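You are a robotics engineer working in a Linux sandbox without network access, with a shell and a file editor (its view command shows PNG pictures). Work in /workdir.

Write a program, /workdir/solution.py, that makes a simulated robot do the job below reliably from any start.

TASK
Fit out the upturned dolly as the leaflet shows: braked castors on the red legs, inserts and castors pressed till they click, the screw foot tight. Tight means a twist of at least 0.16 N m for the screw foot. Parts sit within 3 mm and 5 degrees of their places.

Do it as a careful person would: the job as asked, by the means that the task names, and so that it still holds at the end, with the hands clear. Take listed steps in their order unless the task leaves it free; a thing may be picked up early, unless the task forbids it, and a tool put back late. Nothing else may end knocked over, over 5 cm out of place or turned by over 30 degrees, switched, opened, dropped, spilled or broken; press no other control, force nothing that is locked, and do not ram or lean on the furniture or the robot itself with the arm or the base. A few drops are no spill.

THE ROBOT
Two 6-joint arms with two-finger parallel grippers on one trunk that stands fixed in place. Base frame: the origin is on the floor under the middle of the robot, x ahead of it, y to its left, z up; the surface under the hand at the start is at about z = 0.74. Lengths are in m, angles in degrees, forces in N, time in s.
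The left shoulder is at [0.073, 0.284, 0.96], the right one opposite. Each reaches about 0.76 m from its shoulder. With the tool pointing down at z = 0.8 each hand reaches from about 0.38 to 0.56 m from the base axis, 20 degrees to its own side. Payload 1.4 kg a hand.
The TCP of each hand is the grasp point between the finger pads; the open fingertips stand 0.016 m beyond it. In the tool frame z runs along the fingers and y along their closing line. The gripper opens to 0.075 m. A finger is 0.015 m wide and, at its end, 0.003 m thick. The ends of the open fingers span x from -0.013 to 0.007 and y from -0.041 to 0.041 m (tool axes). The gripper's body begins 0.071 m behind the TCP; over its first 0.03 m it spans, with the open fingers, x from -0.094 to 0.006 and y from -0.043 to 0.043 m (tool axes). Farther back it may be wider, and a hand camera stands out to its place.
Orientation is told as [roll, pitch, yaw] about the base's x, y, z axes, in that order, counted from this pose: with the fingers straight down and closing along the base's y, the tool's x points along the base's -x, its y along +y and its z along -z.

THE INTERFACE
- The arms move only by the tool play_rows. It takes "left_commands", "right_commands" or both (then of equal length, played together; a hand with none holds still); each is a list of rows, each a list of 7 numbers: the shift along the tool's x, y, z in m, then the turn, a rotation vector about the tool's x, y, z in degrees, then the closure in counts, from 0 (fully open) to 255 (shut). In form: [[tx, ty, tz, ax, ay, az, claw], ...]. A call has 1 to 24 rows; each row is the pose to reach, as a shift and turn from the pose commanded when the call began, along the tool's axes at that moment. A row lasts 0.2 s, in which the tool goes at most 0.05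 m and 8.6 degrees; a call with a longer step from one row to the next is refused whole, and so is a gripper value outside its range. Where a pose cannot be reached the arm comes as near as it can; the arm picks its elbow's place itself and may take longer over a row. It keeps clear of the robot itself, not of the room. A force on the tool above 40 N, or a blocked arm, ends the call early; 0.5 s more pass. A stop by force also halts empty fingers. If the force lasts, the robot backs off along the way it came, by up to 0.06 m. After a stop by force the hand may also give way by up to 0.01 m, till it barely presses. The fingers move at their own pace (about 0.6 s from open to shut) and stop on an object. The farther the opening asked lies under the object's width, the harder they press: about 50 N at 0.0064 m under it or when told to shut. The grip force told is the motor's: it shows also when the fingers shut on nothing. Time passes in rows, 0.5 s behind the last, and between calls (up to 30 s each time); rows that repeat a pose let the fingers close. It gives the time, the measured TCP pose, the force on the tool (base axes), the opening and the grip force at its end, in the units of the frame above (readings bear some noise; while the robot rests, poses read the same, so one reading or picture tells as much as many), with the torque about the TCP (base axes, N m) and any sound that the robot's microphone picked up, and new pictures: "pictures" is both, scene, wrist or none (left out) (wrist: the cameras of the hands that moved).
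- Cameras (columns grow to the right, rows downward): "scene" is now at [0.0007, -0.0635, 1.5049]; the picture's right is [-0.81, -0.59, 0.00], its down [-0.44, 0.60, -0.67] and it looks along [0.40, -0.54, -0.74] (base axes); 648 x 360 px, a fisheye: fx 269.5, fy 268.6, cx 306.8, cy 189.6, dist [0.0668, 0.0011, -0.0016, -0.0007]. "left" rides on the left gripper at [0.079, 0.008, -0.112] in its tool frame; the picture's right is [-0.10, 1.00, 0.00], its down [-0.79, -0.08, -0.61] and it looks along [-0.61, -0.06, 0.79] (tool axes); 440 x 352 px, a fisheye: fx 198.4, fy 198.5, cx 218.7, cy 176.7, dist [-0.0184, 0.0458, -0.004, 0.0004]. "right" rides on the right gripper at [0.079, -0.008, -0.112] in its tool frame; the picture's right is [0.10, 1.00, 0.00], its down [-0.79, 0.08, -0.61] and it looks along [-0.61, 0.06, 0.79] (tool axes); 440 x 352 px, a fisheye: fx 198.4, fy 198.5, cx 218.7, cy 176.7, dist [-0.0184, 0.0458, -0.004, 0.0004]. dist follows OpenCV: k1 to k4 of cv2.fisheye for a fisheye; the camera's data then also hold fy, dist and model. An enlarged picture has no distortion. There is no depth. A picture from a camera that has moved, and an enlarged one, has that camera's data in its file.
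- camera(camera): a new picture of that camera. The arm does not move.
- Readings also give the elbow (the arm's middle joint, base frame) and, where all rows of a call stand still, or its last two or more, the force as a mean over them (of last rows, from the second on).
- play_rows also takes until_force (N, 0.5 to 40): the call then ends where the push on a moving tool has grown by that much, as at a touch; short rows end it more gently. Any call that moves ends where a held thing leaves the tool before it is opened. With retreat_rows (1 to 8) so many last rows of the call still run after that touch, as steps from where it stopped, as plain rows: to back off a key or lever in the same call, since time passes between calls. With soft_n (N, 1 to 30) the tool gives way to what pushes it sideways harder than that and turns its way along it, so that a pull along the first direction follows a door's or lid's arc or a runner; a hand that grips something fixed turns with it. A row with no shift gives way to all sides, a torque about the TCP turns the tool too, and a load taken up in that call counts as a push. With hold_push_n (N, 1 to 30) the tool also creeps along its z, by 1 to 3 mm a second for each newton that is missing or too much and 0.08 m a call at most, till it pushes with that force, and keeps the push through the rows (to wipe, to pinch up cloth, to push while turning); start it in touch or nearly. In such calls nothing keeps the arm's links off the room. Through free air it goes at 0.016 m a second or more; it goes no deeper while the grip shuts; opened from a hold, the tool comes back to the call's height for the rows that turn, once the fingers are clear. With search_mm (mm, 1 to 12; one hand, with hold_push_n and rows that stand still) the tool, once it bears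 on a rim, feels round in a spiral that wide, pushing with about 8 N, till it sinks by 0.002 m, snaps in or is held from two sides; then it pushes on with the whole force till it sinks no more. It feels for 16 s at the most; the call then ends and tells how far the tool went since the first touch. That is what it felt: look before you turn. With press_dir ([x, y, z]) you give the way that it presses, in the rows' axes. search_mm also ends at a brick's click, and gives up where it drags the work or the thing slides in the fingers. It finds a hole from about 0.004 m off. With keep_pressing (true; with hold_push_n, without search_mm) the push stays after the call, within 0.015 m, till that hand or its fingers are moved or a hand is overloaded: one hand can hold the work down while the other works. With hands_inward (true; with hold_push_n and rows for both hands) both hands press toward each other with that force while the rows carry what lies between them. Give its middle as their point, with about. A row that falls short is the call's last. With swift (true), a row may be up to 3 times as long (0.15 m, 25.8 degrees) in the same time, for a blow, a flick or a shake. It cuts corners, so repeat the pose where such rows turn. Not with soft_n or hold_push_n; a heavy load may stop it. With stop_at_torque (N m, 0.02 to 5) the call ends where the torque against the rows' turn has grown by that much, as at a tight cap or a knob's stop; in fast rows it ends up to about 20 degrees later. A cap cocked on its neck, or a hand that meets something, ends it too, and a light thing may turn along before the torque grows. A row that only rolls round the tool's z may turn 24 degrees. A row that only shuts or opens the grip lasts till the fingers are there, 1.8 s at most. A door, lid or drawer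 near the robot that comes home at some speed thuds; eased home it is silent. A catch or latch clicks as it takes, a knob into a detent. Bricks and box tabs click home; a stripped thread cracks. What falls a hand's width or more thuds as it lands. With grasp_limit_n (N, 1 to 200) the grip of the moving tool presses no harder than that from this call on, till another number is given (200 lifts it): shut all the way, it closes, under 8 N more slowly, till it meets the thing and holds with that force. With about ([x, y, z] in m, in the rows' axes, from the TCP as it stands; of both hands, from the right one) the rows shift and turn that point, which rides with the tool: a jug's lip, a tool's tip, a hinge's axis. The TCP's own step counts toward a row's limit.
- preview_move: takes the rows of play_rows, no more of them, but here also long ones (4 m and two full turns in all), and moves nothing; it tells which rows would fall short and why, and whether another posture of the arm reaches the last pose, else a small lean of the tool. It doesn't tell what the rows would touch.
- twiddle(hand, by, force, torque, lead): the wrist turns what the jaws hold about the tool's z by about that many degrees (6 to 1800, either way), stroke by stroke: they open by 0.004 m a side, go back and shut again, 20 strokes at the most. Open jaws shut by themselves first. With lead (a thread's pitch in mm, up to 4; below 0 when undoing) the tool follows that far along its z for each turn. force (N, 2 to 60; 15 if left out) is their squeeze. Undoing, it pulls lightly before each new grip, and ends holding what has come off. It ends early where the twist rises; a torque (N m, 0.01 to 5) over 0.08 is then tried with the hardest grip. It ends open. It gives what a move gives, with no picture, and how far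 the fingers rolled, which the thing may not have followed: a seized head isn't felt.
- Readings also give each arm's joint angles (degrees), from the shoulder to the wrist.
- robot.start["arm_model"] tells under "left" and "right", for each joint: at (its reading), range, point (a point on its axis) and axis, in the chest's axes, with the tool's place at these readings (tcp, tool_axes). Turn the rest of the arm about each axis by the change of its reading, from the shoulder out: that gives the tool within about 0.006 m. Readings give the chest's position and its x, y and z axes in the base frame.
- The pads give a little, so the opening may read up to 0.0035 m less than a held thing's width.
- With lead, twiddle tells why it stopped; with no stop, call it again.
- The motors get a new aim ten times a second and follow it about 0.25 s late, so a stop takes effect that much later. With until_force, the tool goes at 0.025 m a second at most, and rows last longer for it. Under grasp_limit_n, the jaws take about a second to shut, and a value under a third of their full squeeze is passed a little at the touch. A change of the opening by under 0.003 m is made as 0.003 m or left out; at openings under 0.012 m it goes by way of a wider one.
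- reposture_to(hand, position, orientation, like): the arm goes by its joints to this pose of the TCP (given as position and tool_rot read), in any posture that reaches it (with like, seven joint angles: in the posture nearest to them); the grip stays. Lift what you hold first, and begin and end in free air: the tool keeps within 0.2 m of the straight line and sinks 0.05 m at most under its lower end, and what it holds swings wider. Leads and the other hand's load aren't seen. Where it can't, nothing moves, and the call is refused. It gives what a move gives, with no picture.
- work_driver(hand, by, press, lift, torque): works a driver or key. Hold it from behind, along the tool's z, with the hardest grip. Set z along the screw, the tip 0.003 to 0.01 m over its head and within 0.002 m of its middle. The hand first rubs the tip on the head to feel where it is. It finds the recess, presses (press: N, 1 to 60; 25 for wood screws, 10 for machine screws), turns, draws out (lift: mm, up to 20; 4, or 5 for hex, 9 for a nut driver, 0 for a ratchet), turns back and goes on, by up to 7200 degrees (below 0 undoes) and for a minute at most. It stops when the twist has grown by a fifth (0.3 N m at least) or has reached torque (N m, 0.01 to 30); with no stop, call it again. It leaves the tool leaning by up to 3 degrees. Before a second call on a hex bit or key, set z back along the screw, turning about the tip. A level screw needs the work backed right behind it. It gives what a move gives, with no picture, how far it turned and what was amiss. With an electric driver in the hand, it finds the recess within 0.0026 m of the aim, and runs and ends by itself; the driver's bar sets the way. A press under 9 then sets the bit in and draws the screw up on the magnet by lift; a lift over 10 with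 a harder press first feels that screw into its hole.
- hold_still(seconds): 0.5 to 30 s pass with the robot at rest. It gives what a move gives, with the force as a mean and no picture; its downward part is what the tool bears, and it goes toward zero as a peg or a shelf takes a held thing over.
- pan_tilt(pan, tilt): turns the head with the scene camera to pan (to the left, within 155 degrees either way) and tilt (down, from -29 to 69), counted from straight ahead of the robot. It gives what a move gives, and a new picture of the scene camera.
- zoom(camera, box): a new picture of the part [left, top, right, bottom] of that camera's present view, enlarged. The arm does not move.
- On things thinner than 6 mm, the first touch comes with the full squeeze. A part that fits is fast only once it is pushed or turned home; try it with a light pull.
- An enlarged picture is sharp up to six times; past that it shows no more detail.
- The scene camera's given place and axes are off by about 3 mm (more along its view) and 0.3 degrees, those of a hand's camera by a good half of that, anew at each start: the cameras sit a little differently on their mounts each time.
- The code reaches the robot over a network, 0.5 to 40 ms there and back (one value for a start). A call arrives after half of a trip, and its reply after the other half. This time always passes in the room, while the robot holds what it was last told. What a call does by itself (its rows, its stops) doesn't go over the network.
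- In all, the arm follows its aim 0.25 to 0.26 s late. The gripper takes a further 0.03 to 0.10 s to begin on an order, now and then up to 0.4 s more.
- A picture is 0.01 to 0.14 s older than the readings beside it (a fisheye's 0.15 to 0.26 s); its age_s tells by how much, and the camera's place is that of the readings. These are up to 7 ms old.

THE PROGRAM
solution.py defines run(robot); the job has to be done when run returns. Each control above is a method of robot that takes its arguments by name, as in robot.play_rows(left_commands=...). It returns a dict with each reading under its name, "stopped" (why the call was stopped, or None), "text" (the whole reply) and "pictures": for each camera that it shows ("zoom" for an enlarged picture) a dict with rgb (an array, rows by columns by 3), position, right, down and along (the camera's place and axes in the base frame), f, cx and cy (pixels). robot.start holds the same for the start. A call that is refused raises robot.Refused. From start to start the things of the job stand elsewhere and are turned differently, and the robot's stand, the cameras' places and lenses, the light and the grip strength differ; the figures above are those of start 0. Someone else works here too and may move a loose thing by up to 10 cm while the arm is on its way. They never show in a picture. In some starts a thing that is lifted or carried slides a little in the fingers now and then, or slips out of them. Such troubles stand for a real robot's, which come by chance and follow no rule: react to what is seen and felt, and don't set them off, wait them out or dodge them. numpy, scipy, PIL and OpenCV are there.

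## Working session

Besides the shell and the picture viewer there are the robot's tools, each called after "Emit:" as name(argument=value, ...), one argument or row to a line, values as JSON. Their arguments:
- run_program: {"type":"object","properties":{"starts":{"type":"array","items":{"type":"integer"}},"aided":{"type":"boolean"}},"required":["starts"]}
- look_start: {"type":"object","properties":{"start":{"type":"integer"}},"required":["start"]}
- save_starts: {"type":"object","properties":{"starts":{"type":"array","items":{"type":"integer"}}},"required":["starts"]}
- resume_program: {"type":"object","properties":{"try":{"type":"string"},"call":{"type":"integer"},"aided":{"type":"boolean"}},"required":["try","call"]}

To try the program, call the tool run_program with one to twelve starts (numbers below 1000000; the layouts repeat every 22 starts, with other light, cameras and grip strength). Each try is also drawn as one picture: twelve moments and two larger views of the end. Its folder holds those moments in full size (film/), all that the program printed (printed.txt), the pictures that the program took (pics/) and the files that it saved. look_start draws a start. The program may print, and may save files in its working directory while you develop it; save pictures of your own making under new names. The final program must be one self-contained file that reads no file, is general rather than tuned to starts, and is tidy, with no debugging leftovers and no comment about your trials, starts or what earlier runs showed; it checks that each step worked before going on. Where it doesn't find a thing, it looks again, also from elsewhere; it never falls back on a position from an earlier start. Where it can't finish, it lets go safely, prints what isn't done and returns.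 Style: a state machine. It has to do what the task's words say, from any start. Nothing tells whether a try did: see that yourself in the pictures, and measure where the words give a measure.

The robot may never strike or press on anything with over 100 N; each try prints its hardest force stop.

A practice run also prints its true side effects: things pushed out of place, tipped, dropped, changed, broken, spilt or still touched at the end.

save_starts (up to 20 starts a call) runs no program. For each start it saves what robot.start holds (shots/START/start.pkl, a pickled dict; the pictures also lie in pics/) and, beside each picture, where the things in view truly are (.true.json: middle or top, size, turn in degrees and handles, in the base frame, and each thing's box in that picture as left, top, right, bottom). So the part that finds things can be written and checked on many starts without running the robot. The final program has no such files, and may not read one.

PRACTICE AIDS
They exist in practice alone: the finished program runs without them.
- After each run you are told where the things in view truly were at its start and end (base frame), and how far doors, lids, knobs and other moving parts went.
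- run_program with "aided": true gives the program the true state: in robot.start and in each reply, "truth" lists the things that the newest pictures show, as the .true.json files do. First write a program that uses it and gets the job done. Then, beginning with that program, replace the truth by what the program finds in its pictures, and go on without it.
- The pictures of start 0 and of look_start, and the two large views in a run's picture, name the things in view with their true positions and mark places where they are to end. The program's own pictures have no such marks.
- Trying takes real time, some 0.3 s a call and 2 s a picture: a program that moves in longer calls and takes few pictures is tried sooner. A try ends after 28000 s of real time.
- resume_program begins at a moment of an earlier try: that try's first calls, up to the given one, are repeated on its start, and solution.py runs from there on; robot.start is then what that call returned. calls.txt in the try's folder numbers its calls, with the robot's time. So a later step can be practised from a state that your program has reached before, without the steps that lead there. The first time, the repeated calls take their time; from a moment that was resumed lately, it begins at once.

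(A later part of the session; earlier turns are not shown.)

```bash
cd /workdir; cat src/g_hand.py src/i_eyes.py
```

```text
# ---------------------------------------------------------------- the working hand

MARGIN = 0.014       # room kept round the hand on its way
STAND_OFF = 0.05     # from where the hand looks at a part before it takes it
PAD_GIVE = 0.0015    # by which the opening reads less than a held thing's width


class Trouble(Exception):
    """A step did not go as it should."""


class Astray(Trouble):
    """The table is no longer as it was found."""


def hand_pose(x, y, z, yaw=0, tilt=0, roll=0):
    """The pose of the tool at a place in mm, turned from pointing straight down."""
    return at(x, y, z) @ turn(Z, yaw) @ turn(Y, -tilt) @ turn(X, roll) @ pose(axes=FLIPPED)


def eased(a, b):
    """Joint aims from a to b that start and end gently."""
    count = int(np.abs((b - a) * (1.4, 1.4, 1.2, 1, 1, 1)).max() / 5.2) + 2
    return list(a + (b - a) * (1 - np.cos(np.linspace(0, np.pi, count + 1)[1:, None])) / 2)


def line_between(A, B, step):
    """Poses on the straight way from A to B, at most step metres and 6 degrees apart."""
    move = to_step(inverse(A) @ B)
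    count = int(max(np.linalg.norm(move[:3]) / step, np.linalg.norm(move[3:]) / DEG / 6)) + 1
    return np.array([A @ to_pose(move * k / count) for k in range(1, count + 1)])


def zoom_on(robot, name, picture, camera, point, radius):
    """An enlarged picture of a ball in space, from a camera at a pose whose lens is that of the picture."""
    view = View(picture, camera)
    distance = np.linalg.norm(point - camera[:3, 3])
    half = min(max(view.focal[0] * np.arctan(radius / distance), 37), view.size.min() / 2)
    middle = np.clip(view.pixels(np.asarray(point)), half, view.size - half)
    return robot.zoom(camera=name, box=[int(v) for v in np.r_[middle - half, middle + half]])["pictures"]["zoom"]


class Hand:
    """The right hand with its camera, moved by where it truly is."""

    def __init__(self, robot):
        self.robot, self.arm = robot, Arm(robot, "right")
        self.model = Calibration(self.arm)
        self.part = self.hold = None    # what it holds, and that part's pose in the tool's frame
        self.span = 0.0                 # the held part's width between the pads
        self.bias = np.zeros(6)         # what the aims have to add for the joints to rest where they should
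        self.trunk = Space([Thing(TRUNK, self.arm.chest)], table=False)
        self.chance = np.random.default_rng(0)

    def tool(self):
        return self.model.tool()

    def solids(self):
        return hand_solids(self.tool(), self.arm.width)

    def balls(self):
        balls = hand_balls(round(self.arm.width, 3))
        return balls if self.part is None else np.r_[balls, self.part.kind.balls(self.hold)]

    def load(self):
        """The held part, where it is now."""
        self.part.T = self.tool() @ self.hold
        return self.part

    def has(self, span):
        """Whether the fingers have stopped on something of about that width."""
        return -0.006 < self.arm.width + PAD_GIVE - span < 0.004

    def load_shape(self):
        """The held part's shape as the grip squashes it."""
        kind = self.part.kind
        ratio = min((self.arm.width + PAD_GIVE) / self.span, 1.0)
        return kind.shape.squashed(self.hold[1, :3], ratio) if kind.soft else kind.shape

    def zoom(self, point, radius):
        lens = self.robot.start["pictures"]["right"]
        picture = zoom_on(self.robot, "right", lens, self.model.camera(), point, radius)
        return View(picture, self.model.camera())

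    def room(self, poses):
        """Degrees left to the joints' limits, or millimetres to the trunk as the robot's own guard reckons them."""
        q = self.model.joints(poses)
        room = joint_room(q).reshape(-1)
        read = self.arm.base @ link_poses(q.reshape(-1, 6)[room > 0])[-1]
        room[room > 0] = np.minimum(room[room > 0], self.trunk.clearance(read, hand_balls(OPENING) * (1, 1, 1, 0.6)) / MM)
        return room.reshape(q.shape[:-1])

    def joints(self, poses):
        q = self.model.joints(poses)
        if np.min(joint_room(q)) < min(0.5, joint_room(self.arm.aim) - 0.5):
            raise Trouble("a pose is out of reach")
        return q

    def play(self, aims, **options):
        self.arm.play(aims, **options)
        hindrance = self.arm.hindrance
        if hindrance:
            self.arm.anchor()
            raise Trouble(f"the arm was stopped ({hindrance})")

    def relax(self):
        """Stops pushing on whatever the hand touches."""
        self.play(list(np.linspace(self.arm.aim, self.arm.q + self.bias, 3)[1:]))

    def fingers(self, opening, limit=200):
        self.arm.claw = float(255 * (1 - min(opening, OPENING) / OPENING))
        self.play([self.arm.aim] * (4 if limit == 200 else 7), grasp_limit_n=limit)

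    def line_to(self, T, step):
        return self.joints(line_between(self.model.tool(self.arm.aim - self.bias), T, step)) + self.bias

    def glide(self, T, step=0.01):
        """Moves the tool along a straight line, and lets it come to rest."""
        aims = list(self.line_to(T, step))
        self.play(aims + 2 * aims[-1:])

    def settle(self, T, within=0.4 * MM):
        """Glides to a pose in free air and works off what the joints' friction and sag leave."""
        q, way = self.joints(T), list(self.line_to(T, 0.01))
        for attempt in range(7):
            self.play(way + shaken(q + self.bias))
            way = []
            if apart(self.tool(), T)[0] < within + 0.15 * MM * attempt:
                break
            self.bias = np.clip(self.bias + 0.3 * (q - self.arm.q), -2 * FRICTION, 2 * FRICTION)

    def creep(self, poses, point=None, force=0):
        """Goes through poses with a tremor that frees the joints, and presses at a point with a force."""
        q = self.joints(poses)
        if point is not None:
            q = q + SERVO_GIVE * joint_torques(self.model.links(q), point, force)
        self.play(q + self.bias + TREMOR * (-1) ** np.arange(len(q))[:, None])

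    def route(self, goal, space):
        """Corners of a way through joint space to the goal that keeps clear of everything, or None."""
        start, balls = self.arm.aim, self.balls()
        ends = self.model.tool(np.array([start, goal]))
        end_room = space.clearance(ends, balls)
        for attempt in range(400):
            lifts = self.chance.normal(0, (0.3, 1, 0.7, 0.7, 0.2, 0.5), (2, 6)) * min(attempt / 3 + 4, 22)
            lifts[:, 1] = -np.abs(lifts[:, 1])
            corners = ([start, goal] if attempt == 0 else [start, (start + goal) / 2 + lifts[0], goal] if attempt % 3 == 1
                       else [start, start + lifts[0], goal + lifts[1], goal])
            path = np.vstack([np.linspace(a, b, int(np.abs(b - a).max() / 1.5) + 2) for a, b in zip(corners, corners[1:])])
            if joint_room(path).min() < min(2, *joint_room(path[[0, -1]])):
                continue
            tools = self.model.tool(path)
            gone = np.linalg.norm(tools[:, None, :3, 3] - ends[:, :3, 3], axis=-1)
            if np.all(space.clearance(tools, balls) >= np.minimum((end_room + 0.25 * gone).min(1) - MM, MARGIN)):
                return corners
        return None

    def travel(self, goal, space):
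        """Takes the hand to a pose, or to joint angles, round whatever stands in the way."""
        corners = self.route(self.joints(goal) if goal.ndim == 2 else goal, space)
        if corners is None:
            raise Trouble("no free way for the hand")
        aims = [q for a, b in zip(corners, corners[1:]) for q in eased(a, b)]
        self.play(aims + 2 * aims[-1:])
        if np.abs(self.arm.q - self.arm.aim).max() > 4:
            raise Trouble("something holds the arm back")

    def reach_for(self, T, opening, space):
        """Travels to a pose, to stand there with that opening; the fingers stay the narrower way meanwhile."""
        if opening < self.arm.width:
            self.fingers(opening)
        self.travel(T, space)
        if opening > self.arm.width + 2 * MM:
            self.fingers(opening)

    def reachable(self, A, B):
        """The farthest pose on the straight way from A to B that the arm can follow."""
        way = np.concatenate([[A], line_between(A, B, 0.005)])
        return way[np.cumprod(self.room(way[1:]) > 1).sum()]

    def let_go(self, opening):
        """Stops pushing, opens the fingers and draws them back along their length."""
        T, self.part = self.tool(), None
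        self.relax()
        self.fingers(opening)
        self.glide(self.reachable(T, T @ shift(z=-STAND_OFF)))

    def rise(self, space):
        """Lifts the hand out from among the things, straight up or back along the fingers."""
        T = self.tool()
        if space.clearance(T[None], self.balls())[0] < MARGIN:
            goals = [self.reachable(T, pose(STAND_OFF * way) @ T) for way in (-T[:3, 2], Z)]
            self.glide(max(goals, key=lambda goal: space.clearance(line_between(T, goal, 0.012), self.balls()).mean()))

    def viewpoints(self, point, distance, space):
        """Free poses from which the camera faces a point, the most comfortable first."""
        bearing = np.arctan2(*(point - self.arm.base[:3, 3])[1::-1]) / DEG
        options = sorted(itertools.product((0, -25, 25, -55, 55, -85, 85), (0, 10, 20, 30, 40, -10, -20), (1, 0.8, 0.6)),
                         key=lambda o: abs(o[0]) / 2 + abs(o[1]) + 70 * (1 - o[2]))
        poses = np.array([pose(point) @ turn(Z, bearing) @ turn(Y, -tilt) @ turn(Z, swing)
                          @ pose(axes=FLIPPED) @ shift(-0.02, 0, -distance * share) for swing, tilt, share in options])
        poses = poses[self.room(poses) > 5]
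        return poses[space.clearance(poses, self.balls()) > MARGIN]

    def find_fingers(self, views):
        """Corrects the camera's given place on the hand by where the wide open fingers show in its views."""
        lever = adjoint(self.arm.mount)
        prior = np.linalg.inv(lever @ np.linalg.inv(belief(2.0, 0.15)) @ lever.T)
        fit = fit_shape(FINGERS, I, [view.taken_from(self.arm.mount) for view in views], prior, (5, 3, 2, 1, 0.7))
        if fit.good(0.45, 60):
            self.arm.mount = inverse(fit.T) @ self.arm.mount


# ---------------------------------------------------------------- keeping track with the cameras

class Eyes:
    """Keeps the bench and the hand's calibration in step with what the cameras show."""

    def __init__(self, hand, bench):
        self.hand, self.bench, self.model = hand, bench, hand.model
        self.upset = set()    # kinds of which a part has gone astray and may have toppled

    def blockers(self, *but):
        held = [] if self.hand.part in (None, *but) else self.hand.load().solids()
        return self.hand.solids() + held + self.bench.solids(*but)

    def missing(self, kind):
        """How many parts of a kind are not surely accounted for."""
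        known = sum(thing.kind is kind and thing.sure for thing in self.bench.things + [self.hand.part] if thing)
        return sum(seat.kind is kind for seat in self.bench.seats()) - known

    def any_missing(self):
        return any(self.missing(kind) for kind in PARTS)

    def scene_views(self, pan, tilt):
        """The head camera's whole picture, and enlargements along the table."""
        robot = self.hand.robot
        picture = self.hand.arm.note(robot.pan_tilt(pan=pan, tilt=tilt))["pictures"]["scene"]
        return [View(picture)] + [View(zoom_on(robot, "scene", picture, camera_pose(picture), np.array([0.42, y, TABLE]), 0.27))
                                  for y in (-0.38, -0.06, -0.68)]

    def find_fixtures(self, views):
        """Finds the dolly, the leaflet and the rack; one that is known is corrected if it has clearly been moved."""
        bench = self.bench
        for kind, order in ((DOLLY, (1, 0)), (LEAFLET, (0,)), (RACK, (2, 0))):
            known = bench.of(kind)
            blockers = self.blockers(*bench.work() if known and kind is DOLLY else known)
            found = next((thing for k in order for thing in search(kind, views[k], blockers, 1)), None)
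            if found and not known:
                bench.things.append(found)
                if kind is DOLLY:
                    bench.dolly = found
                    self.model.put_dolly(found.T, 0, 0)
            elif found and np.linalg.norm(found.middle() - known[0].middle()) > 0.02:
                if kind is DOLLY:
                    self.model.put_dolly(pose(self.model.base()[:3, 3] - self.hand.arm.base[:3, 3]) @ found.T, 8, 1)
                    bench.move_dolly(self.model.dolly())
                else:
                    known[0].T = found.T

    def find_parts(self, view, sure):
        """Adds the missing parts that a view shows."""
        for rack in self.bench.of(RACK):
            if any(self.missing(kind) for kind in (FOOT, PLAIN, BRAKED)):
                self.add(search_rack(rack, view, self.blockers(rack)), sure)
        for kind in PARTS:
            if self.missing(kind) and kind.rests:
                self.add(search(kind, view, self.blockers(), self.missing(kind), sure and kind in self.upset), sure)

    def add(self, parts, sure):
        for part in parts:
            if self.missing(part.kind):
                part.sure = sure
                self.bench.things.append(part)
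        self.bench.forget(part for part in self.bench.loose() if not part.sure and not self.missing(part.kind))

    def in_sight(self, thing, view):
        """Whether a view would show most of a thing's outline."""
        middle = thing.middle()
        if (middle - view.camera[:3, 3]) @ view.camera[:3, 2] < 0.05 or not view.shows(view.pixels(middle), 25):
            return False
        whole, seen = (len(thing.kind.shape.outline(thing.T, view, others)[0]) for others in ([], self.blockers(thing)))
        return seen > 0.7 * whole

    def relocate(self, thing, view, reach):
        """The fit of a thing within reach mm of where it is thought to be, or None."""
        fit = locate(thing.kind, spun(thing), view, self.blockers(thing), reach, thing.propped)
        if fit is not None:
            fit.T = nearest_turn(thing.kind, fit.T, thing.T)
        return fit

    def trim(self, thing, view):
        """Corrects the pose of a thing that is known to within a few millimetres; tells whether that worked."""
        prior = belief(3, 4) if thing.propped else lying_belief(thing.T, 3, 1.2, 0.5, 4)
        fit = fit_shape(thing.kind.shape, thing.T, [view], prior, (4, 2, 1, 0.6), self.blockers(thing))
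        if fit.good(thing.kind.likeness - 0.1):
            thing.T = fit.T
        return thing.T is fit.T

    def refresh(self, view):
        """Corrects the places of the things in a view, forgets the parts that are gone and looks for the missing."""
        for part in self.bench.loose():
            if self.in_sight(part, view):
                fit = self.relocate(part, view, 15)
                if fit and fit.good(part.kind.likeness):
                    part.T, part.sure = levelled(view, fit.T, part.T[2, 3]), True
                elif fit is None and np.linalg.norm(part.middle() - view.camera[:3, 3]) < 0.36:
                    self.bench.forget([part])
        self.find_parts(view, True)

    def find_dolly(self, view, q=None):
        """Fits the dolly in a view of the hand's camera and learns from it; gives the pose that this view shows."""
        model, dolly = self.model, self.bench.dolly
        q = self.hand.arm.q if q is None else q
        guess, view = model.dolly(), view.taken_from(model.camera(q))
        blockers = self.blockers(dolly) if q is self.hand.arm.q else hand_solids(model.tool(q), OPENING)
        model.put_dolly(guess, 0.25, 0.08)
        fit = fit_shape(DOLLY.shape, guess, [view], model.dolly_belief(q) / 9, (4, 2, 1, 0.6), blockers)
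        if fit.expected < 30:
            return guess
        if not fit.good(0.62, 20):
            prior = np.linalg.inv(np.linalg.inv(model.dolly_belief(q) / 9) + np.linalg.inv(belief((8, 8, 1), (0.1, 0.1, 3))))
            start = slide_to_match(DOLLY.shape, guess, view, blockers, 25, 3)[1]
            fit = max(fit, fit_shape(DOLLY.shape, guess, [view], prior, (8, 5, 3, 2, 1, 0.6), blockers, start),
                      key=lambda other: other.share)
            if not fit.good(0.5, 25):
                raise Astray("the dolly is not where it was")
        seen = inverse(view.camera) @ fit.T
        if model.surprise(q, seen, fit.information) > 40:
            model.put_dolly(guess, 6, 2)
        model.learn(q, seen, fit.information)
        self.bench.move_dolly(model.dolly())
        return model.camera(q) @ seen

    def find_load(self, view):
        """Measures how the part sits between the fingers; where the picture is unclear, the last measure stays."""
        hand = self.hand
        view, shape, guess = view.taken_from(self.model.camera()), hand.load_shape(), hand.load().T
        blockers = self.blockers(hand.part)
        fit, looser = (fit_shape(shape, guess, [view], belief(2.5, degrees), (4, 3, 2, 1, 0.6, 0.5), blockers)
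                       for degrees in (0.7 if hand.part.kind is BUFFER else 2, 5))
        fit = looser if looser.worth() > 1.1 * fit.worth() else fit
        if not fit.good(hand.part.kind.likeness + 0.08):
            for tilt in range(-40, 41, 10):
                leaning = hand.tool() @ at(z=8) @ turn(Y, tilt) @ at(z=-8) @ hand.hold
                start = slide_to_match(shape, leaning, view, blockers, 10, 1)[1]
                other = fit_shape(shape, leaning, [view], belief(4, 6), (4, 3, 2, 1, 0.6, 0.5), blockers, start)
                between = abs((inverse(hand.tool()) @ other.T)[1, 3] - hand.hold[1, 3]) < 0.004
                if between and other.good(hand.part.kind.likeness) and other.worth() > 1.08 * fit.worth():
                    fit = other
        if fit.good(0.5):
            hand.hold = inverse(hand.tool()) @ fit.T

    def seated(self, seat, view):
        """The pose of a seat's part in the frame of the seat, or None if it does not show there."""
        part, kind = seat.part, seat.kind
        dolly = self.find_dolly(view)
        view, home, blockers = view.taken_from(self.model.camera()), dolly @ seat.T, self.blockers(part)
        now = dolly @ inverse(self.bench.dolly.T) @ part.T
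        guesses = [now @ turn(Z, yaw) for yaw in (0, 15, 30)] if kind is FOOT else [now]
        prior = belief((1, 1, 2), (1, 1, 0.7) if kind in (BUFFER, INSERT) else (2, 2, 8))
        fits = [fit_shape(kind.shape, T, [view], prior, (3, 2, 1, 0.6), blockers) for T in guesses]
        if not any(fit.good(0.66) for fit in fits):
            fits += [fit_shape(kind.shape, home @ shift(z=out), [view], belief(3, 8), (5, 3, 2, 1, 0.6), blockers)
                     for out in np.arange(0, kind.depth + 0.004, 0.004)]
        if not any(fit.good(0.66) for fit in fits):
            for side, tilt in itertools.product(range(0, 360, 45), (12, 25)):
                cocked = home @ shift(z=kind.depth - 0.004) @ turn(Z, side) @ turn(X, tilt) @ turn(Z, -side)
                start = slide_to_match(kind.shape, cocked, view, blockers, 10, 1.5)[1]
                fits.append(fit_shape(kind.shape, cocked, [view], belief(5, 10), (5, 3, 2, 1, 0.6), blockers, start))
        fit = max(fits, key=lambda other: other.share * min(other.found, 40))
        return nearest_turn(kind, inverse(home) @ fit.T, I) if fit.good(0.5, 20) else None

    def viewpoint_for(self, thing):
        """Another pose of the hand, from which the camera sees the most of a part, with the dolly round it."""
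        poses = self.hand.viewpoints(thing.middle(), 0.11, self.bench.space())[:40]
        poses = [T for T in poses if apart(T, self.hand.tool())[1] > 15 or apart(T, self.hand.tool())[0] > 0.03]
        lens, others = View(self.hand.robot.start["pictures"]["right"]), self.bench.solids(thing)
        shown = [len(thing.kind.shape.outline(thing.T, lens.taken_from(T @ self.model.mount()), others)[0]) - k / 2
                 for k, T in enumerate(poses)]
        if not shown:
            raise Trouble(f"no free place to look at the {thing.kind.name} from")
        return poses[np.argmax(shown)]
```

```bash
cd /workdir; cat src/h_plan.py
```

```text
# ---------------------------------------------------------------- choosing grips and places

PLAY = 0.013        # by which the open fingers are wider than the part
MOST_LEAN = 53      # degrees that the tool may be off pointing down
SLIDES = (15, 25, 33, 41)    # millimetres by which the dolly may be drawn away from the rack
SIGHT = np.array([(*np.multiply((79, -8, -172), k) + (0, 0, 5), 6) for k in np.linspace(0.15, 0.7, 9)]) * MM
LANES = Kind("lanes", None, None,
             [box((RAIL_END, RAIL_END + 70), (-26, 26), (0, 40), turn(Z, end) @ at(y=y))
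              for end in (0, 180) for y in (-RAIL_Y, RAIL_Y)])


def way_out(kind, T, gap=0.0):
    """Shifts that take a part out of its seat at T, from a gap on, and then to where it can be seen in the hand."""
    out = T[:3, 2] * max(kind.depth + 0.007 - gap, 0.015)
    return np.array([out / 2, out, out + Z * (0.006 if T[2, 2] > 0.5 else 0.045)])


class Move:
    """A part, the grip to take it by, and its goal: a seat, or else a pose on the table."""

    def __init__(self, cost, part, grip, width, seat=None, place=None):
        self.cost, self.part, self.grip, self.width, self.seat, self.place = cost, part, grip, width, seat, place


def lean(poses):
    """Degrees by which tools are off pointing straight down."""
    return np.arccos(np.clip(-poses[..., 2, 2], -1, 1)) / DEG


def askew(kind, T):
    """Degrees by which a part at T is off the nearest way in which it can rest."""
    ups = np.array([(rest @ other)[2, :3] for rest in kind.rests for other in kind.turns])
    return np.arccos(np.clip((T[..., 2, :3] @ ups.T).max(-1), -1, 1)) / DEG


def best_grip(costs, part, seat=None, place=None):
    k = costs.argmin()
    return Move(costs[k], part, part.kind.grips[k], part.kind.widths[k], seat, place)


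def cheapest(moves):
    return min((move for move in moves if move and np.isfinite(move.cost)), key=lambda move: move.cost, default=None)


class Planner:
    """Weighs the ways to handle the parts as things stand; an impossible way costs infinitely much."""

    def __init__(self, hand, bench, *ignored):
        self.hand, self.bench, self.ignored = hand, bench, ignored
        self.least = 1.5 * MM if hand.part is None else -0.3 * MM    # room asked for round the fingertips
        self.spaces = functools.lru_cache(None)(self._spaces)

    def _spaces(self, part):
        """Apart from the part in hand: the dolly with its parts and the table, and all the rest."""
        work = self.bench.work()
        rest = [thing for thing in self.bench.things if thing not in (part, *work, *self.ignored)]
        return Space([thing for thing in work if thing is not part]), Space(rest, table=False)

    def effort(self, tools, widths, way, part=None):
        """The cost of taking or leaving a part with the tool at each of these poses."""
        work, others = self.spaces(part)
        cost = np.full(len(tools), np.inf)
        for width in np.unique(widths):
            which = np.flatnonzero((widths == width) & (lean(tools) < MOST_LEAN))
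            poses = np.array([tools[which] @ shift(z=-back) for back in (0, 0.02, STAND_OFF)]
                             + [pose(step) @ tools[which] for step in (0 * Z, *way)])
            room = self.hand.room(poses).min(0)
            which, poses, room = which[room > 3], poses[:, room > 3], room[room > 3]
            if len(which) == 0:
                continue
            gap, touch = np.ones((2, len(which)))
            for group, balls in ((poses[:3], hand_balls(width + PLAY)), (poses[3:], hand_balls(width))):
                tips, flat = balls[:, 2] > -0.025, group.reshape(-1, 4, 4)
                free = np.minimum(others.clearance(flat, balls), work.clearance(flat, balls[~tips]))
                gap = np.minimum(gap, free.reshape(group.shape[:2]).min(0))
                touch = np.minimum(touch, work.clearance(flat, balls[tips]).reshape(group.shape[:2]).min(0))
            total = lean(tools[which]) + 2.0 * np.maximum(12 - room, 0) + 0.7 * np.maximum(12 - gap / MM, 0) ** 2
            cost[which] = np.where((gap > 2 * MM) & (touch > self.least), total, np.inf)
        return cost

    def taking(self, part, T=None, grips=slice(None)):
        """The cost of each grip on a part where it lies, or if it lay at T."""
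        tools = (part.T if T is None else T) @ part.kind.grips[grips]
        unseen = np.any([space.clearance(tools, SIGHT) < 0 for space in self.spaces(part)], axis=0)
        return self.effort(tools, part.kind.widths[grips], part.way if T is None else UPWARD, part) + 40 * unseen

    def seating(self, seat, grips, widths, part=None):
        """The cost of each grip at a seat, for each turn of the part that fits there."""
        kind, T = seat.kind, self.bench.dolly.T @ seat.T
        way = way_out(kind, T)
        blocked = self.spaces(part)[1].clearance(np.array([pose(step) @ T for step in way]), kind.balls()).min() < 3 * MM
        tools = (T @ kind.turns[:, None] @ grips).reshape(-1, 4, 4)
        cost = self.effort(tools, np.tile(widths, len(kind.turns)), way, part) + 2 * lean(tools) * (kind is not BUFFER)
        return cost.reshape(len(kind.turns), -1) + (np.inf if blocked else 0)

    def fitting(self, part, seat):
        return self.seating(seat, part.kind.grips, part.kind.widths, part).min(0)

    def direct(self, part, seats):
        """The best way to take a part straight to one of the seats."""
        taking = self.taking(part)
        return cheapest(best_grip(taking + self.fitting(part, seat), part, seat) for seat in seats)

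    def places(self, part):
        """Places on the table that are free for a part and well within reach, the best first."""
        dolly = self.bench.dolly.T
        spots = np.array([shift(x, y, TABLE) for x in np.arange(0.22, 0.5, 0.025) for y in np.arange(-0.76, 0.05, 0.025)])
        kept = [Thing(LANES, dolly)] + [Thing(DOLLY, dolly @ at(x)) for x in SLIDES[1::2]]
        ball = np.array([[0, 0, 0.01, part.kind.radius]])
        free = np.minimum(self.bench.space(part, table=False).clearance(spots, ball) - 0.008,
                          Space(kept, table=False).clearance(spots, ball))
        reach = np.linalg.norm(spots[:, :2, 3] - self.hand.arm.base[:2, 3], axis=1)
        rank = np.abs(reach - 0.39) - 3 * free + 0.2 * np.linalg.norm(spots[:, :3, 3] - part.middle(), axis=1)
        return spots[np.argsort(rank)[free[np.argsort(rank)] > 0][:12]]

    def laying(self, part, T, grips, widths):
        """The cost of each grip for laying a part down at T, for each of its turns."""
        tools = (T @ part.kind.turns[:, None] @ grips).reshape(-1, 4, 4)
        return self.effort(tools, np.tile(widths, len(part.kind.turns)), UPWARD, part).reshape(len(part.kind.turns), -1)

    def best_place(self, part, grips, widths, costs, onward):
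        """Cost, grip and pose for laying a part where it is easy to take again; onward is each grip's later cost."""
        kind, again = part.kind, np.flatnonzero(np.isfinite(onward))
        best = (np.inf, 0, None)
        for rest in kind.rests[:2] if len(again) else ():
            if not np.any(lean(rest @ kind.turns[:, None] @ grips) < MOST_LEAN):
                continue
            for tried, spot in enumerate(self.places(part)):
                for T in (spot @ turn(Z, yaw) @ pose(-carry(rest, kind.middle) * (1, 1, 0)) @ rest for yaw in range(0, 360, 30)):
                    later = (self.taking(part, T, again) + onward[again]).min()
                    if later + costs.min() < best[0]:
                        cost = self.laying(part, T, grips, widths) + costs + later
                        way, grip = np.unravel_index(cost.argmin(), cost.shape)
                        best = min(best, (cost.min(), grip, T @ kind.turns[way]), key=lambda entry: entry[0])
                if tried >= 2 and np.isfinite(best[0]):
                    break
            if np.isfinite(best[0]):
                break
        return best

    def any_place(self, move):
        """Where the held part can be set down if not level: as near to a rest as the hand can hold it, or else low."""
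        hand, kind = self.hand, self.hand.part.kind
        tools = np.array([hand_pose(0, 0, 0, yaw, tilt, roll) for yaw in range(0, 360, 30)
                          for tilt in range(-20, 51, 10) for roll in (-20, 0, 20)])
        lowest = np.min([(balls[:, :3] @ tools[:, 2, :3].T - balls[:, 3:]).min(0)
                         for balls in (hand.balls(), hand_balls(move.width + PLAY))], 0)
        middles = tools[:, :3, :3] @ carry(hand.hold, kind.middle)
        tools[:, :3, 3] = -np.c_[middles[:, :2], lowest - 1.5 * MM]
        awkward = 3 * askew(kind, tools @ hand.hold) if kind.rests else 3 * (middles[:, 2] - lowest) / MM
        for spot in self.places(hand.part):
            cost = self.effort(spot @ tools, np.full(len(tools), move.width), UPWARD) + awkward
            if np.isfinite(cost.min()):
                return Move(cost.min(), hand.part, inverse(hand.hold), move.width, place=spot @ tools[cost.argmin()] @ hand.hold)
        return None

    def by_the_table(self, part, seats):
        """The best way to lay a part down so that it can go to one of the seats; with no seats, just aside."""
        kind, taking = part.kind, self.taking(part)
        first = np.argsort(taking)[:min(np.isfinite(taking).sum(), 6)]
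        onward = np.min([self.fitting(part, seat) for seat in seats], 0) if seats else np.zeros(len(taking))
        cost, grip, T = self.best_place(part, kind.grips[first], kind.widths[first], taking[first], onward)
        return Move(cost + 40, part, kind.grips[first[grip]], kind.widths[first[grip]], place=T) if T is not None else None

    def fishing(self, part):
        """A way to lift a part by its top, however it lies; it may turn as the fingers close, and has no goal yet."""
        points = carry(part.T, part.kind.points)
        top = pose(np.r_[part.middle()[:2], points[:, 2].max() - 0.012])
        tools = np.array([pinch(top @ turn(Z, yaw), tilt) for yaw in range(0, 360, 15) for tilt in (0, 15, 30, 45)])
        widths = np.minimum(np.ptp(points @ tools[:, :3, 1].T, axis=0).round(3) - 0.006, OPENING - PLAY)
        cost = self.effort(tools, widths, part.way, part) + 4 * widths / MM
        return cheapest([Move(cost.min(), part, inverse(part.T) @ tools[cost.argmin()], widths[cost.argmin()])])

    def onward(self, move):
        """Where the held part can go, held as it is: to its seat or place if possible, or else to a free place."""
        part, grips, widths = self.hand.part, inverse(self.hand.hold)[None], np.array([round(self.hand.arm.width, 3)])
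        if move.seat is not None:
            cost = self.seating(move.seat, grips, widths)[:, 0]
            goal = self.bench.dolly.T @ move.seat.T @ part.kind.turns[cost.argmin()]
            if np.isfinite(cost.min()):
                return Move(cost.min(), part, grips[0], move.width, move.seat, goal)
        elif move.place is not None and np.isfinite(self.laying(part, move.place, grips, widths)[0, 0]):
            return move
        cost, _, T = self.best_place(part, grips, widths, np.zeros(1), np.zeros(len(part.kind.grips)))
        return cheapest([Move(cost, part, grips[0], move.width, place=T)]) or self.any_place(move)

    def poking(self, seat):
        """The best way to push a part home with the fingertips."""
        kind, T = seat.kind, self.bench.dolly.T @ seat.T
        cost = self.effort(T @ kind.pokes, kind.poke_widths, way_out(kind, T), seat.part)
        return cheapest([Move(cost.min(), seat.part, kind.pokes[cost.argmin()], kind.poke_widths[cost.argmin()], seat, T)])

    def best_move(self, parts, seats):
        move = cheapest(self.direct(part, seats) for part in parts)
        if move is None or move.cost > 70:
            return cheapest([move] + [self.by_the_table(part, seats) for part in parts])
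        return move

    def aside(self, things, near):
        """A move that takes one of the things out of the way, the one nearest to some points first."""
        for thing in sorted(things, key=lambda t: np.linalg.norm(t.middle() - near, axis=1).min()):
            move = self.by_the_table(thing, []) or self.fishing(thing)
            if move is not None:
                return move
        return None


def seat_cost(planner, seats):
    return max(planner.seating(seat, seat.kind.grips, seat.kind.widths).min() for seat in seats)


def room_needed(hand, bench, seats, start):
    """Where to slide the dolly, at most to the last of SLIDES from its start, to free the seats; None if not at all."""
    here, small = bench.dolly.T, bench.loose(BUFFER, INSERT, RING)
    gone = (inverse(start) @ here)[0, 3] / MM
    options = [(seat_cost(Planner(hand, bench, *small), seats) - 15, None)]
    for x in SLIDES:
        if x > gone + 8:
            bench.move_dolly(here @ at(x - gone))
            if not in_the_way(bench, bench.dolly.T, bench.of(LEAFLET) + bench.of(RACK)):
                options.append((seat_cost(Planner(hand, bench, *small), seats) + 0.3 * x, bench.dolly.T))
    bench.move_dolly(here)
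    return min(options, key=lambda option: option[0])[1]


def in_the_way(bench, goal, things):
    """The things that the dolly would run into on its way to the goal."""
    way = np.array([bench.dolly.T] + list(line_between(bench.dolly.T, goal, 0.01))) @ inverse(bench.dolly.T)
    swept = Space([Thing(thing.kind, T @ thing.T) for T in way for thing in bench.work()], table=False)
    return [thing for thing in things if swept.clearance(thing.T[None], thing.kind.balls())[0] < 6 * MM]


def next_move(hand, bench, seats, home):
    """The next thing to do toward filling the open seats of a step, or None; home is where the dolly first stood."""
    kind, planner = seats[0].kind, Planner(hand, bench)
    targets = np.array([(bench.dolly.T @ seat.T)[:3, 3] for seat in seats])
    if kind is BUFFER and len(seats) == 2 and seats[0].T[0, 3] < 0:
        goal = room_needed(hand, bench, seats, home)
        if goal is not None:
            obstacles = in_the_way(bench, goal, bench.loose())
            if obstacles:
                return planner.aside(obstacles, targets)
            return cheapest([best_grip(planner.taking(bench.dolly), bench.dolly, place=goal)])
    parts = bench.loose(kind)
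    move = planner.best_move(parts, seats)
    if move is None or move.cost > 160:
        near = np.r_[targets, [part.middle() for part in parts]]
        for thing in sorted(bench.loose(BUFFER, INSERT, RING), key=lambda t: np.linalg.norm(t.middle() - targets, axis=1).min()):
            if np.sort(np.linalg.norm(thing.middle() - near, axis=1))[int(thing in parts)] < 0.17:
                freed = Planner(hand, bench, thing).best_move([part for part in parts if part is not thing], seats)
                if freed is not None and (move is None or freed.cost < move.cost - 60):
                    clearing = planner.aside([thing], near)
                    if clearing is not None:
                        return clearing
    return move or cheapest(planner.fishing(part) for part in parts if part.kind.rests)
```

```bash
cd /workdir; sed -n 1,240p src/j_job.py
```

```text
# ---------------------------------------------------------------- the job

State = enum.Enum("State", "SURVEY CALIBRATE SEARCH CHOOSE LOOK GRASP SLIDE CARRY LAY INSERT PLUG PRESS SCREW TIGHTEN "
                           "RELEASE CHECK POKE RECOVER FINISH END")

HEAD_TURNS = ((-42, 58), (-25, 62), (-58, 55))
PARKING = ((200, -640, 1000, -65, 20), (200, 30, 1000, 65, 20))    # x, y, z in mm, yaw and tilt
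# Where the hand looks at the dolly from to calibrate itself: x, y, z in mm, yaw, tilt and roll in the dolly's frame.
CALIBRATION_POSES = ((0, -30, 190, 90, 0, 0), (-30, 0, 170, 10, 5, 0), (70, 30, 160, 100, 20, 0),
                     (40, 0, 170, 170, 0, 8), (-20, 30, 150, 60, 10, -10))
# Spots on the table, in mm in the dolly's frame, that the hand's camera searches.
SEARCH_SPOTS = ((280, 0), (-300, 0), (-400, 90), (-400, -90), (320, 130), (320, -110), (0, -150), (0, 0), (0, 150))
PRESS_FORCES = (17, 22, 27, 31)    # N, tried in turn till the part clicks
RING_FITTING_GRIP = 7              # N, light enough to leave the ring's hole in shape
WAGGLE = np.array([(0.2 * np.cos(k * np.pi / 2), 0.2 * np.sin(k * np.pi / 2), -1) for k in (0, 1, 2, 3)] + [-Z])
THREAD, PITCH = 0.009, 0.0015      # length and pitch of the foot's thread
TIGHT = 0.33                       # N m as the motors tell it, which is well over 0.16 N m at the foot
SURVEYS = 6                        # most looks with the head camera
PATIENCE = 14                      # rounds without a newly filled seat before giving up


def along(T, distance):
    """A pose moved out along its own z, the axis of a seat."""
    return T @ shift(z=distance)


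class Job:
    """The state machine: each state is a method of that name, which gives the next state."""

    def __init__(self, robot):
        self.robot, self.hand = robot, Hand(robot)
        self.arm, self.bench = self.hand.arm, Bench(self.hand.arm.chest)
        self.eyes = Eyes(self.hand, self.bench)
        self.home, self.move, self.spots = None, None, []
        self.surveys = self.rounds = self.misses = self.strokes = self.pokes = 0
        self.astray = False

    def run(self):
        state = State.SURVEY
        while state is not State.END:
            state = self.step(state)

    def step(self, state):
        try:
            return getattr(self, state.name.lower())()
        except (Trouble, self.robot.Refused) as trouble:
            print(f"{state.name.lower()}: {trouble}")
            self.rounds += 1
            self.astray |= isinstance(trouble, Astray)
            return State.RECOVER if self.rounds <= PATIENCE else State.FINISH

    # ------------------------------------------------------------ getting to know the table

    def survey(self):
        """Parks the left arm and finds the dolly, the leaflet, the rack and the parts with the head camera."""
        if self.surveys == 0:
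            left = Arm(self.robot, "left")
            left.anchor()
            left.play(eased(left.aim, joint_angles(inverse(left.base) @ hand_pose(300, 380, 970))))
            self.arm.anchor()
        else:
            self.hand.travel(hand_pose(*PARKING[self.surveys % 2]), self.bench.space())
        views = self.eyes.scene_views(*HEAD_TURNS[self.surveys % len(HEAD_TURNS)])
        self.surveys, self.astray = self.surveys + 1, False
        self.eyes.find_fixtures(views)
        if not all(self.bench.of(kind) for kind in (DOLLY, LEAFLET, RACK)) and self.surveys < len(HEAD_TURNS):
            return State.SURVEY
        if self.bench.dolly is None:
            return State.FINISH
        for view in views[2:]:
            self.eyes.find_parts(view, False)
        return State.CALIBRATE if self.home is None else State.SEARCH

    def calibrate(self):
        """Learns the errors of the arm and of its camera from views of the dolly and of the open fingers."""
        views = []
        for numbers in CALIBRATION_POSES:
            T = self.bench.dolly.T @ hand_pose(*numbers)
            if self.hand.room(T) > 3 and self.bench.space().clearance(T[None], self.hand.balls())[0] > MARGIN:
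                self.hand.travel(T, self.bench.space())
                views.append((self.arm.q, self.hand.zoom(carry(self.hand.tool(), (0.02, 0, 0.06)), 0.15)))
        if len(views) < 3:
            raise Trouble("too few places to see the dolly from")
        self.hand.find_fingers([view for _, view in views])
        for q, view in views:
            self.eyes.find_dolly(view, q)
        self.home = self.bench.dolly.T
        self.plan_search(carry(self.home, X))
        return State.SEARCH

    def search(self):
        """Looks with the hand's camera at every doubtful part, and over the table till none is missing."""
        doubtful = [part for part in self.bench.loose() if not part.sure]
        if not self.eyes.any_missing():
            return State.CHOOSE
        if doubtful:
            part = min(doubtful, key=lambda other: np.linalg.norm(other.middle() - self.hand.tool()[:3, 3]))
            self.look_over(part.middle(), 0.2)
            part.sure = True
        elif self.spots:
            self.look_over(self.spots.pop(0), 0.17)
        elif self.surveys < SURVEYS and self.eyes.any_missing():
            self.plan_search(self.hand.tool()[:3, 3])
            return State.SURVEY
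        else:
            return State.CHOOSE
        return State.SEARCH

    def look_over(self, point, radius):
        for T in self.hand.viewpoints(point, 0.19, self.bench.space())[:1]:
            self.hand.travel(T, self.bench.space())
            self.eyes.refresh(self.hand.zoom(point, radius))

    def plan_search(self, near):
        spots = [carry(self.home, np.array([x, y, 10]) * MM) for x, y in SEARCH_SPOTS]
        self.spots = sorted(spots, key=lambda spot: np.linalg.norm(spot - near))

    def lose(self, *parts):
        """Forgets where some parts are, to search for them from there outward."""
        self.bench.forget(parts)
        self.eyes.upset.add(parts[0].kind)
        self.plan_search(parts[0].middle())
        self.spots.insert(0, np.r_[parts[0].middle()[:2], TABLE + 0.01])
        return State.SEARCH

    def choose(self):
        """Decides what to do next toward the first step of the leaflet that is not done."""
        seats = next(([seat for seat in step if not seat.done] for step in self.bench.steps
                      if not all(seat.done for seat in step)), None)
        self.rounds += 1
        self.misses = 0
        if seats is None or self.rounds > PATIENCE:
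            return State.FINISH
        if self.astray:
            return State.SURVEY
        for seat in seats:
            if seat.part is not None:
                self.move = Move(0, seat.part, None, None, seat)
                return State.CHECK
        parts = self.bench.loose(seats[0].kind)
        if not parts:
            return State.FINISH
        self.move = next_move(self.hand, self.bench, seats, self.home)
        if self.move is None:
            self.rounds += 3
            return self.lose(*parts)
        return State.LOOK

    # ------------------------------------------------------------ taking and laying down

    def look(self):
        """Brings the open hand before the part and measures where it lies."""
        hand, move, part = self.hand, self.move, self.move.part
        hand.reach_for(part.T @ move.grip @ shift(z=-STAND_OFF), move.width + PLAY, self.bench.space())
        if part is self.bench.dolly:
            self.eyes.find_dolly(hand.zoom(carry(hand.tool(), (0, 0, STAND_OFF)), 0.12))
            return State.GRASP
        fit = self.eyes.relocate(part, hand.zoom(part.middle(), part.kind.radius + 0.035), 22)
        if fit is None or not fit.good(part.kind.likeness - 0.05):
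            return self.lose(part)
        distance, angle = apart(part.T @ move.grip, fit.T @ move.grip)
        part.T = fit.T
        return State.GRASP if distance < 0.008 and angle < 8 else State.CHOOSE

    def grasp(self):
        """Closes the fingers on the part and lifts it."""
        hand, move, part = self.hand, self.move, self.move.part
        hand.glide(part.T @ move.grip @ shift(z=-0.014))
        if part is not self.bench.dolly and not self.eyes.trim(part, hand.zoom(part.middle(), part.kind.radius + 0.015)):
            raise Trouble(f"the {part.kind.name} is no longer before the fingers")
        T = part.T @ move.grip
        hand.settle(T, 0.8 * MM)
        off = (inverse(T) @ hand.tool())[:3, 3]
        if np.linalg.norm(off) > 3 * MM:
            raise Trouble(f"the fingers do not get round the {part.kind.name}")
        hand.fingers(0, part.kind.squeeze)
        if move.seat is None and move.place is None and self.arm.width > 0.013:
            move.width = self.arm.width + PAD_GIVE
        if not hand.has(move.width):
            raise Trouble(f"the fingers have missed the {part.kind.name}")
        if part is self.bench.dolly:
            return State.SLIDE
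        self.bench.forget([part])
        hand.part, hand.hold, hand.span = part, shift(-off[0], 0, -off[2]) @ inverse(move.grip), move.width
        way, part.way, part.propped = part.way, UPWARD, False
        for step in way[1:]:
            hand.glide(pose(step) @ T, 0.007)
        return State.CARRY

    def slide(self):
        """Draws the dolly along the table by its crossbar."""
        hand, dolly = self.hand, self.bench.dolly
        start = hand.tool()
        goal, lead = self.move.place @ inverse(dolly.T) @ start, np.zeros(3)
        hand.creep(line_between(start, goal, 0.003))
        for _ in range(5):
            short = (goal[:3, 3] - hand.tool()[:3, 3]) * (1, 1, 0)
            if np.linalg.norm(short) < 2 * MM or np.linalg.norm(lead) > 0.03:
                break
            hand.creep(line_between(pose(lead) @ goal, pose(lead + 0.8 * short) @ goal, 0.003))
            lead = lead + 0.8 * short
        hand.model.put_dolly(pose(hand.tool()[:3, 3] - start[:3, 3]) @ dolly.T, 3, 1.5)
        self.bench.move_dolly(hand.model.dolly())
        hand.let_go(self.move.width + PLAY)
        self.eyes.find_dolly(hand.zoom(carry(hand.tool(), (0, 0, STAND_OFF)), 0.12))
        return State.CHOOSE

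    def carry(self):
        """Takes the part to just before its goal, and measures it and the dolly in one picture."""
        hand, kind = self.hand, self.hand.part.kind
        if self.astray or self.misses > (3 if kind.rests else 8):
            self.move.seat = self.move.place = None
        for _ in range(3):
            move = self.move = Planner(hand, self.bench).onward(self.move)
            if move is None:
                self.move = Move(0, hand.part, None, hand.span)
                raise Trouble(f"no way to put the {kind.name} anywhere")
            before = pose(way_out(kind, move.place)[-1] if move.seat else UPWARD[-1]) @ move.place
            hand.travel(before @ inverse(hand.hold), self.bench.space())
            if kind is RING and move.seat:
                hand.fingers(0, RING_FITTING_GRIP)
            if not hand.has(hand.span):
                raise Trouble(f"the {kind.name} has left the fingers")
            view, hold = hand.zoom(carry(before, kind.middle), 0.08 if move.seat else 0.04), hand.hold
            self.eyes.find_load(view)
            distance, angle = apart(hold, hand.hold)
            if distance < 2.5 * MM and angle < 4:
                break
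        if move.seat is None:
            return State.LAY
        move.place = self.seat_as_seen(view)
        return State.PLUG if kind is BUFFER else State.INSERT

    def seat_as_seen(self, view):
        on_dolly = inverse(self.bench.dolly.T) @ self.move.place
        return self.eyes.find_dolly(view) @ on_dolly

    def lay(self):
```

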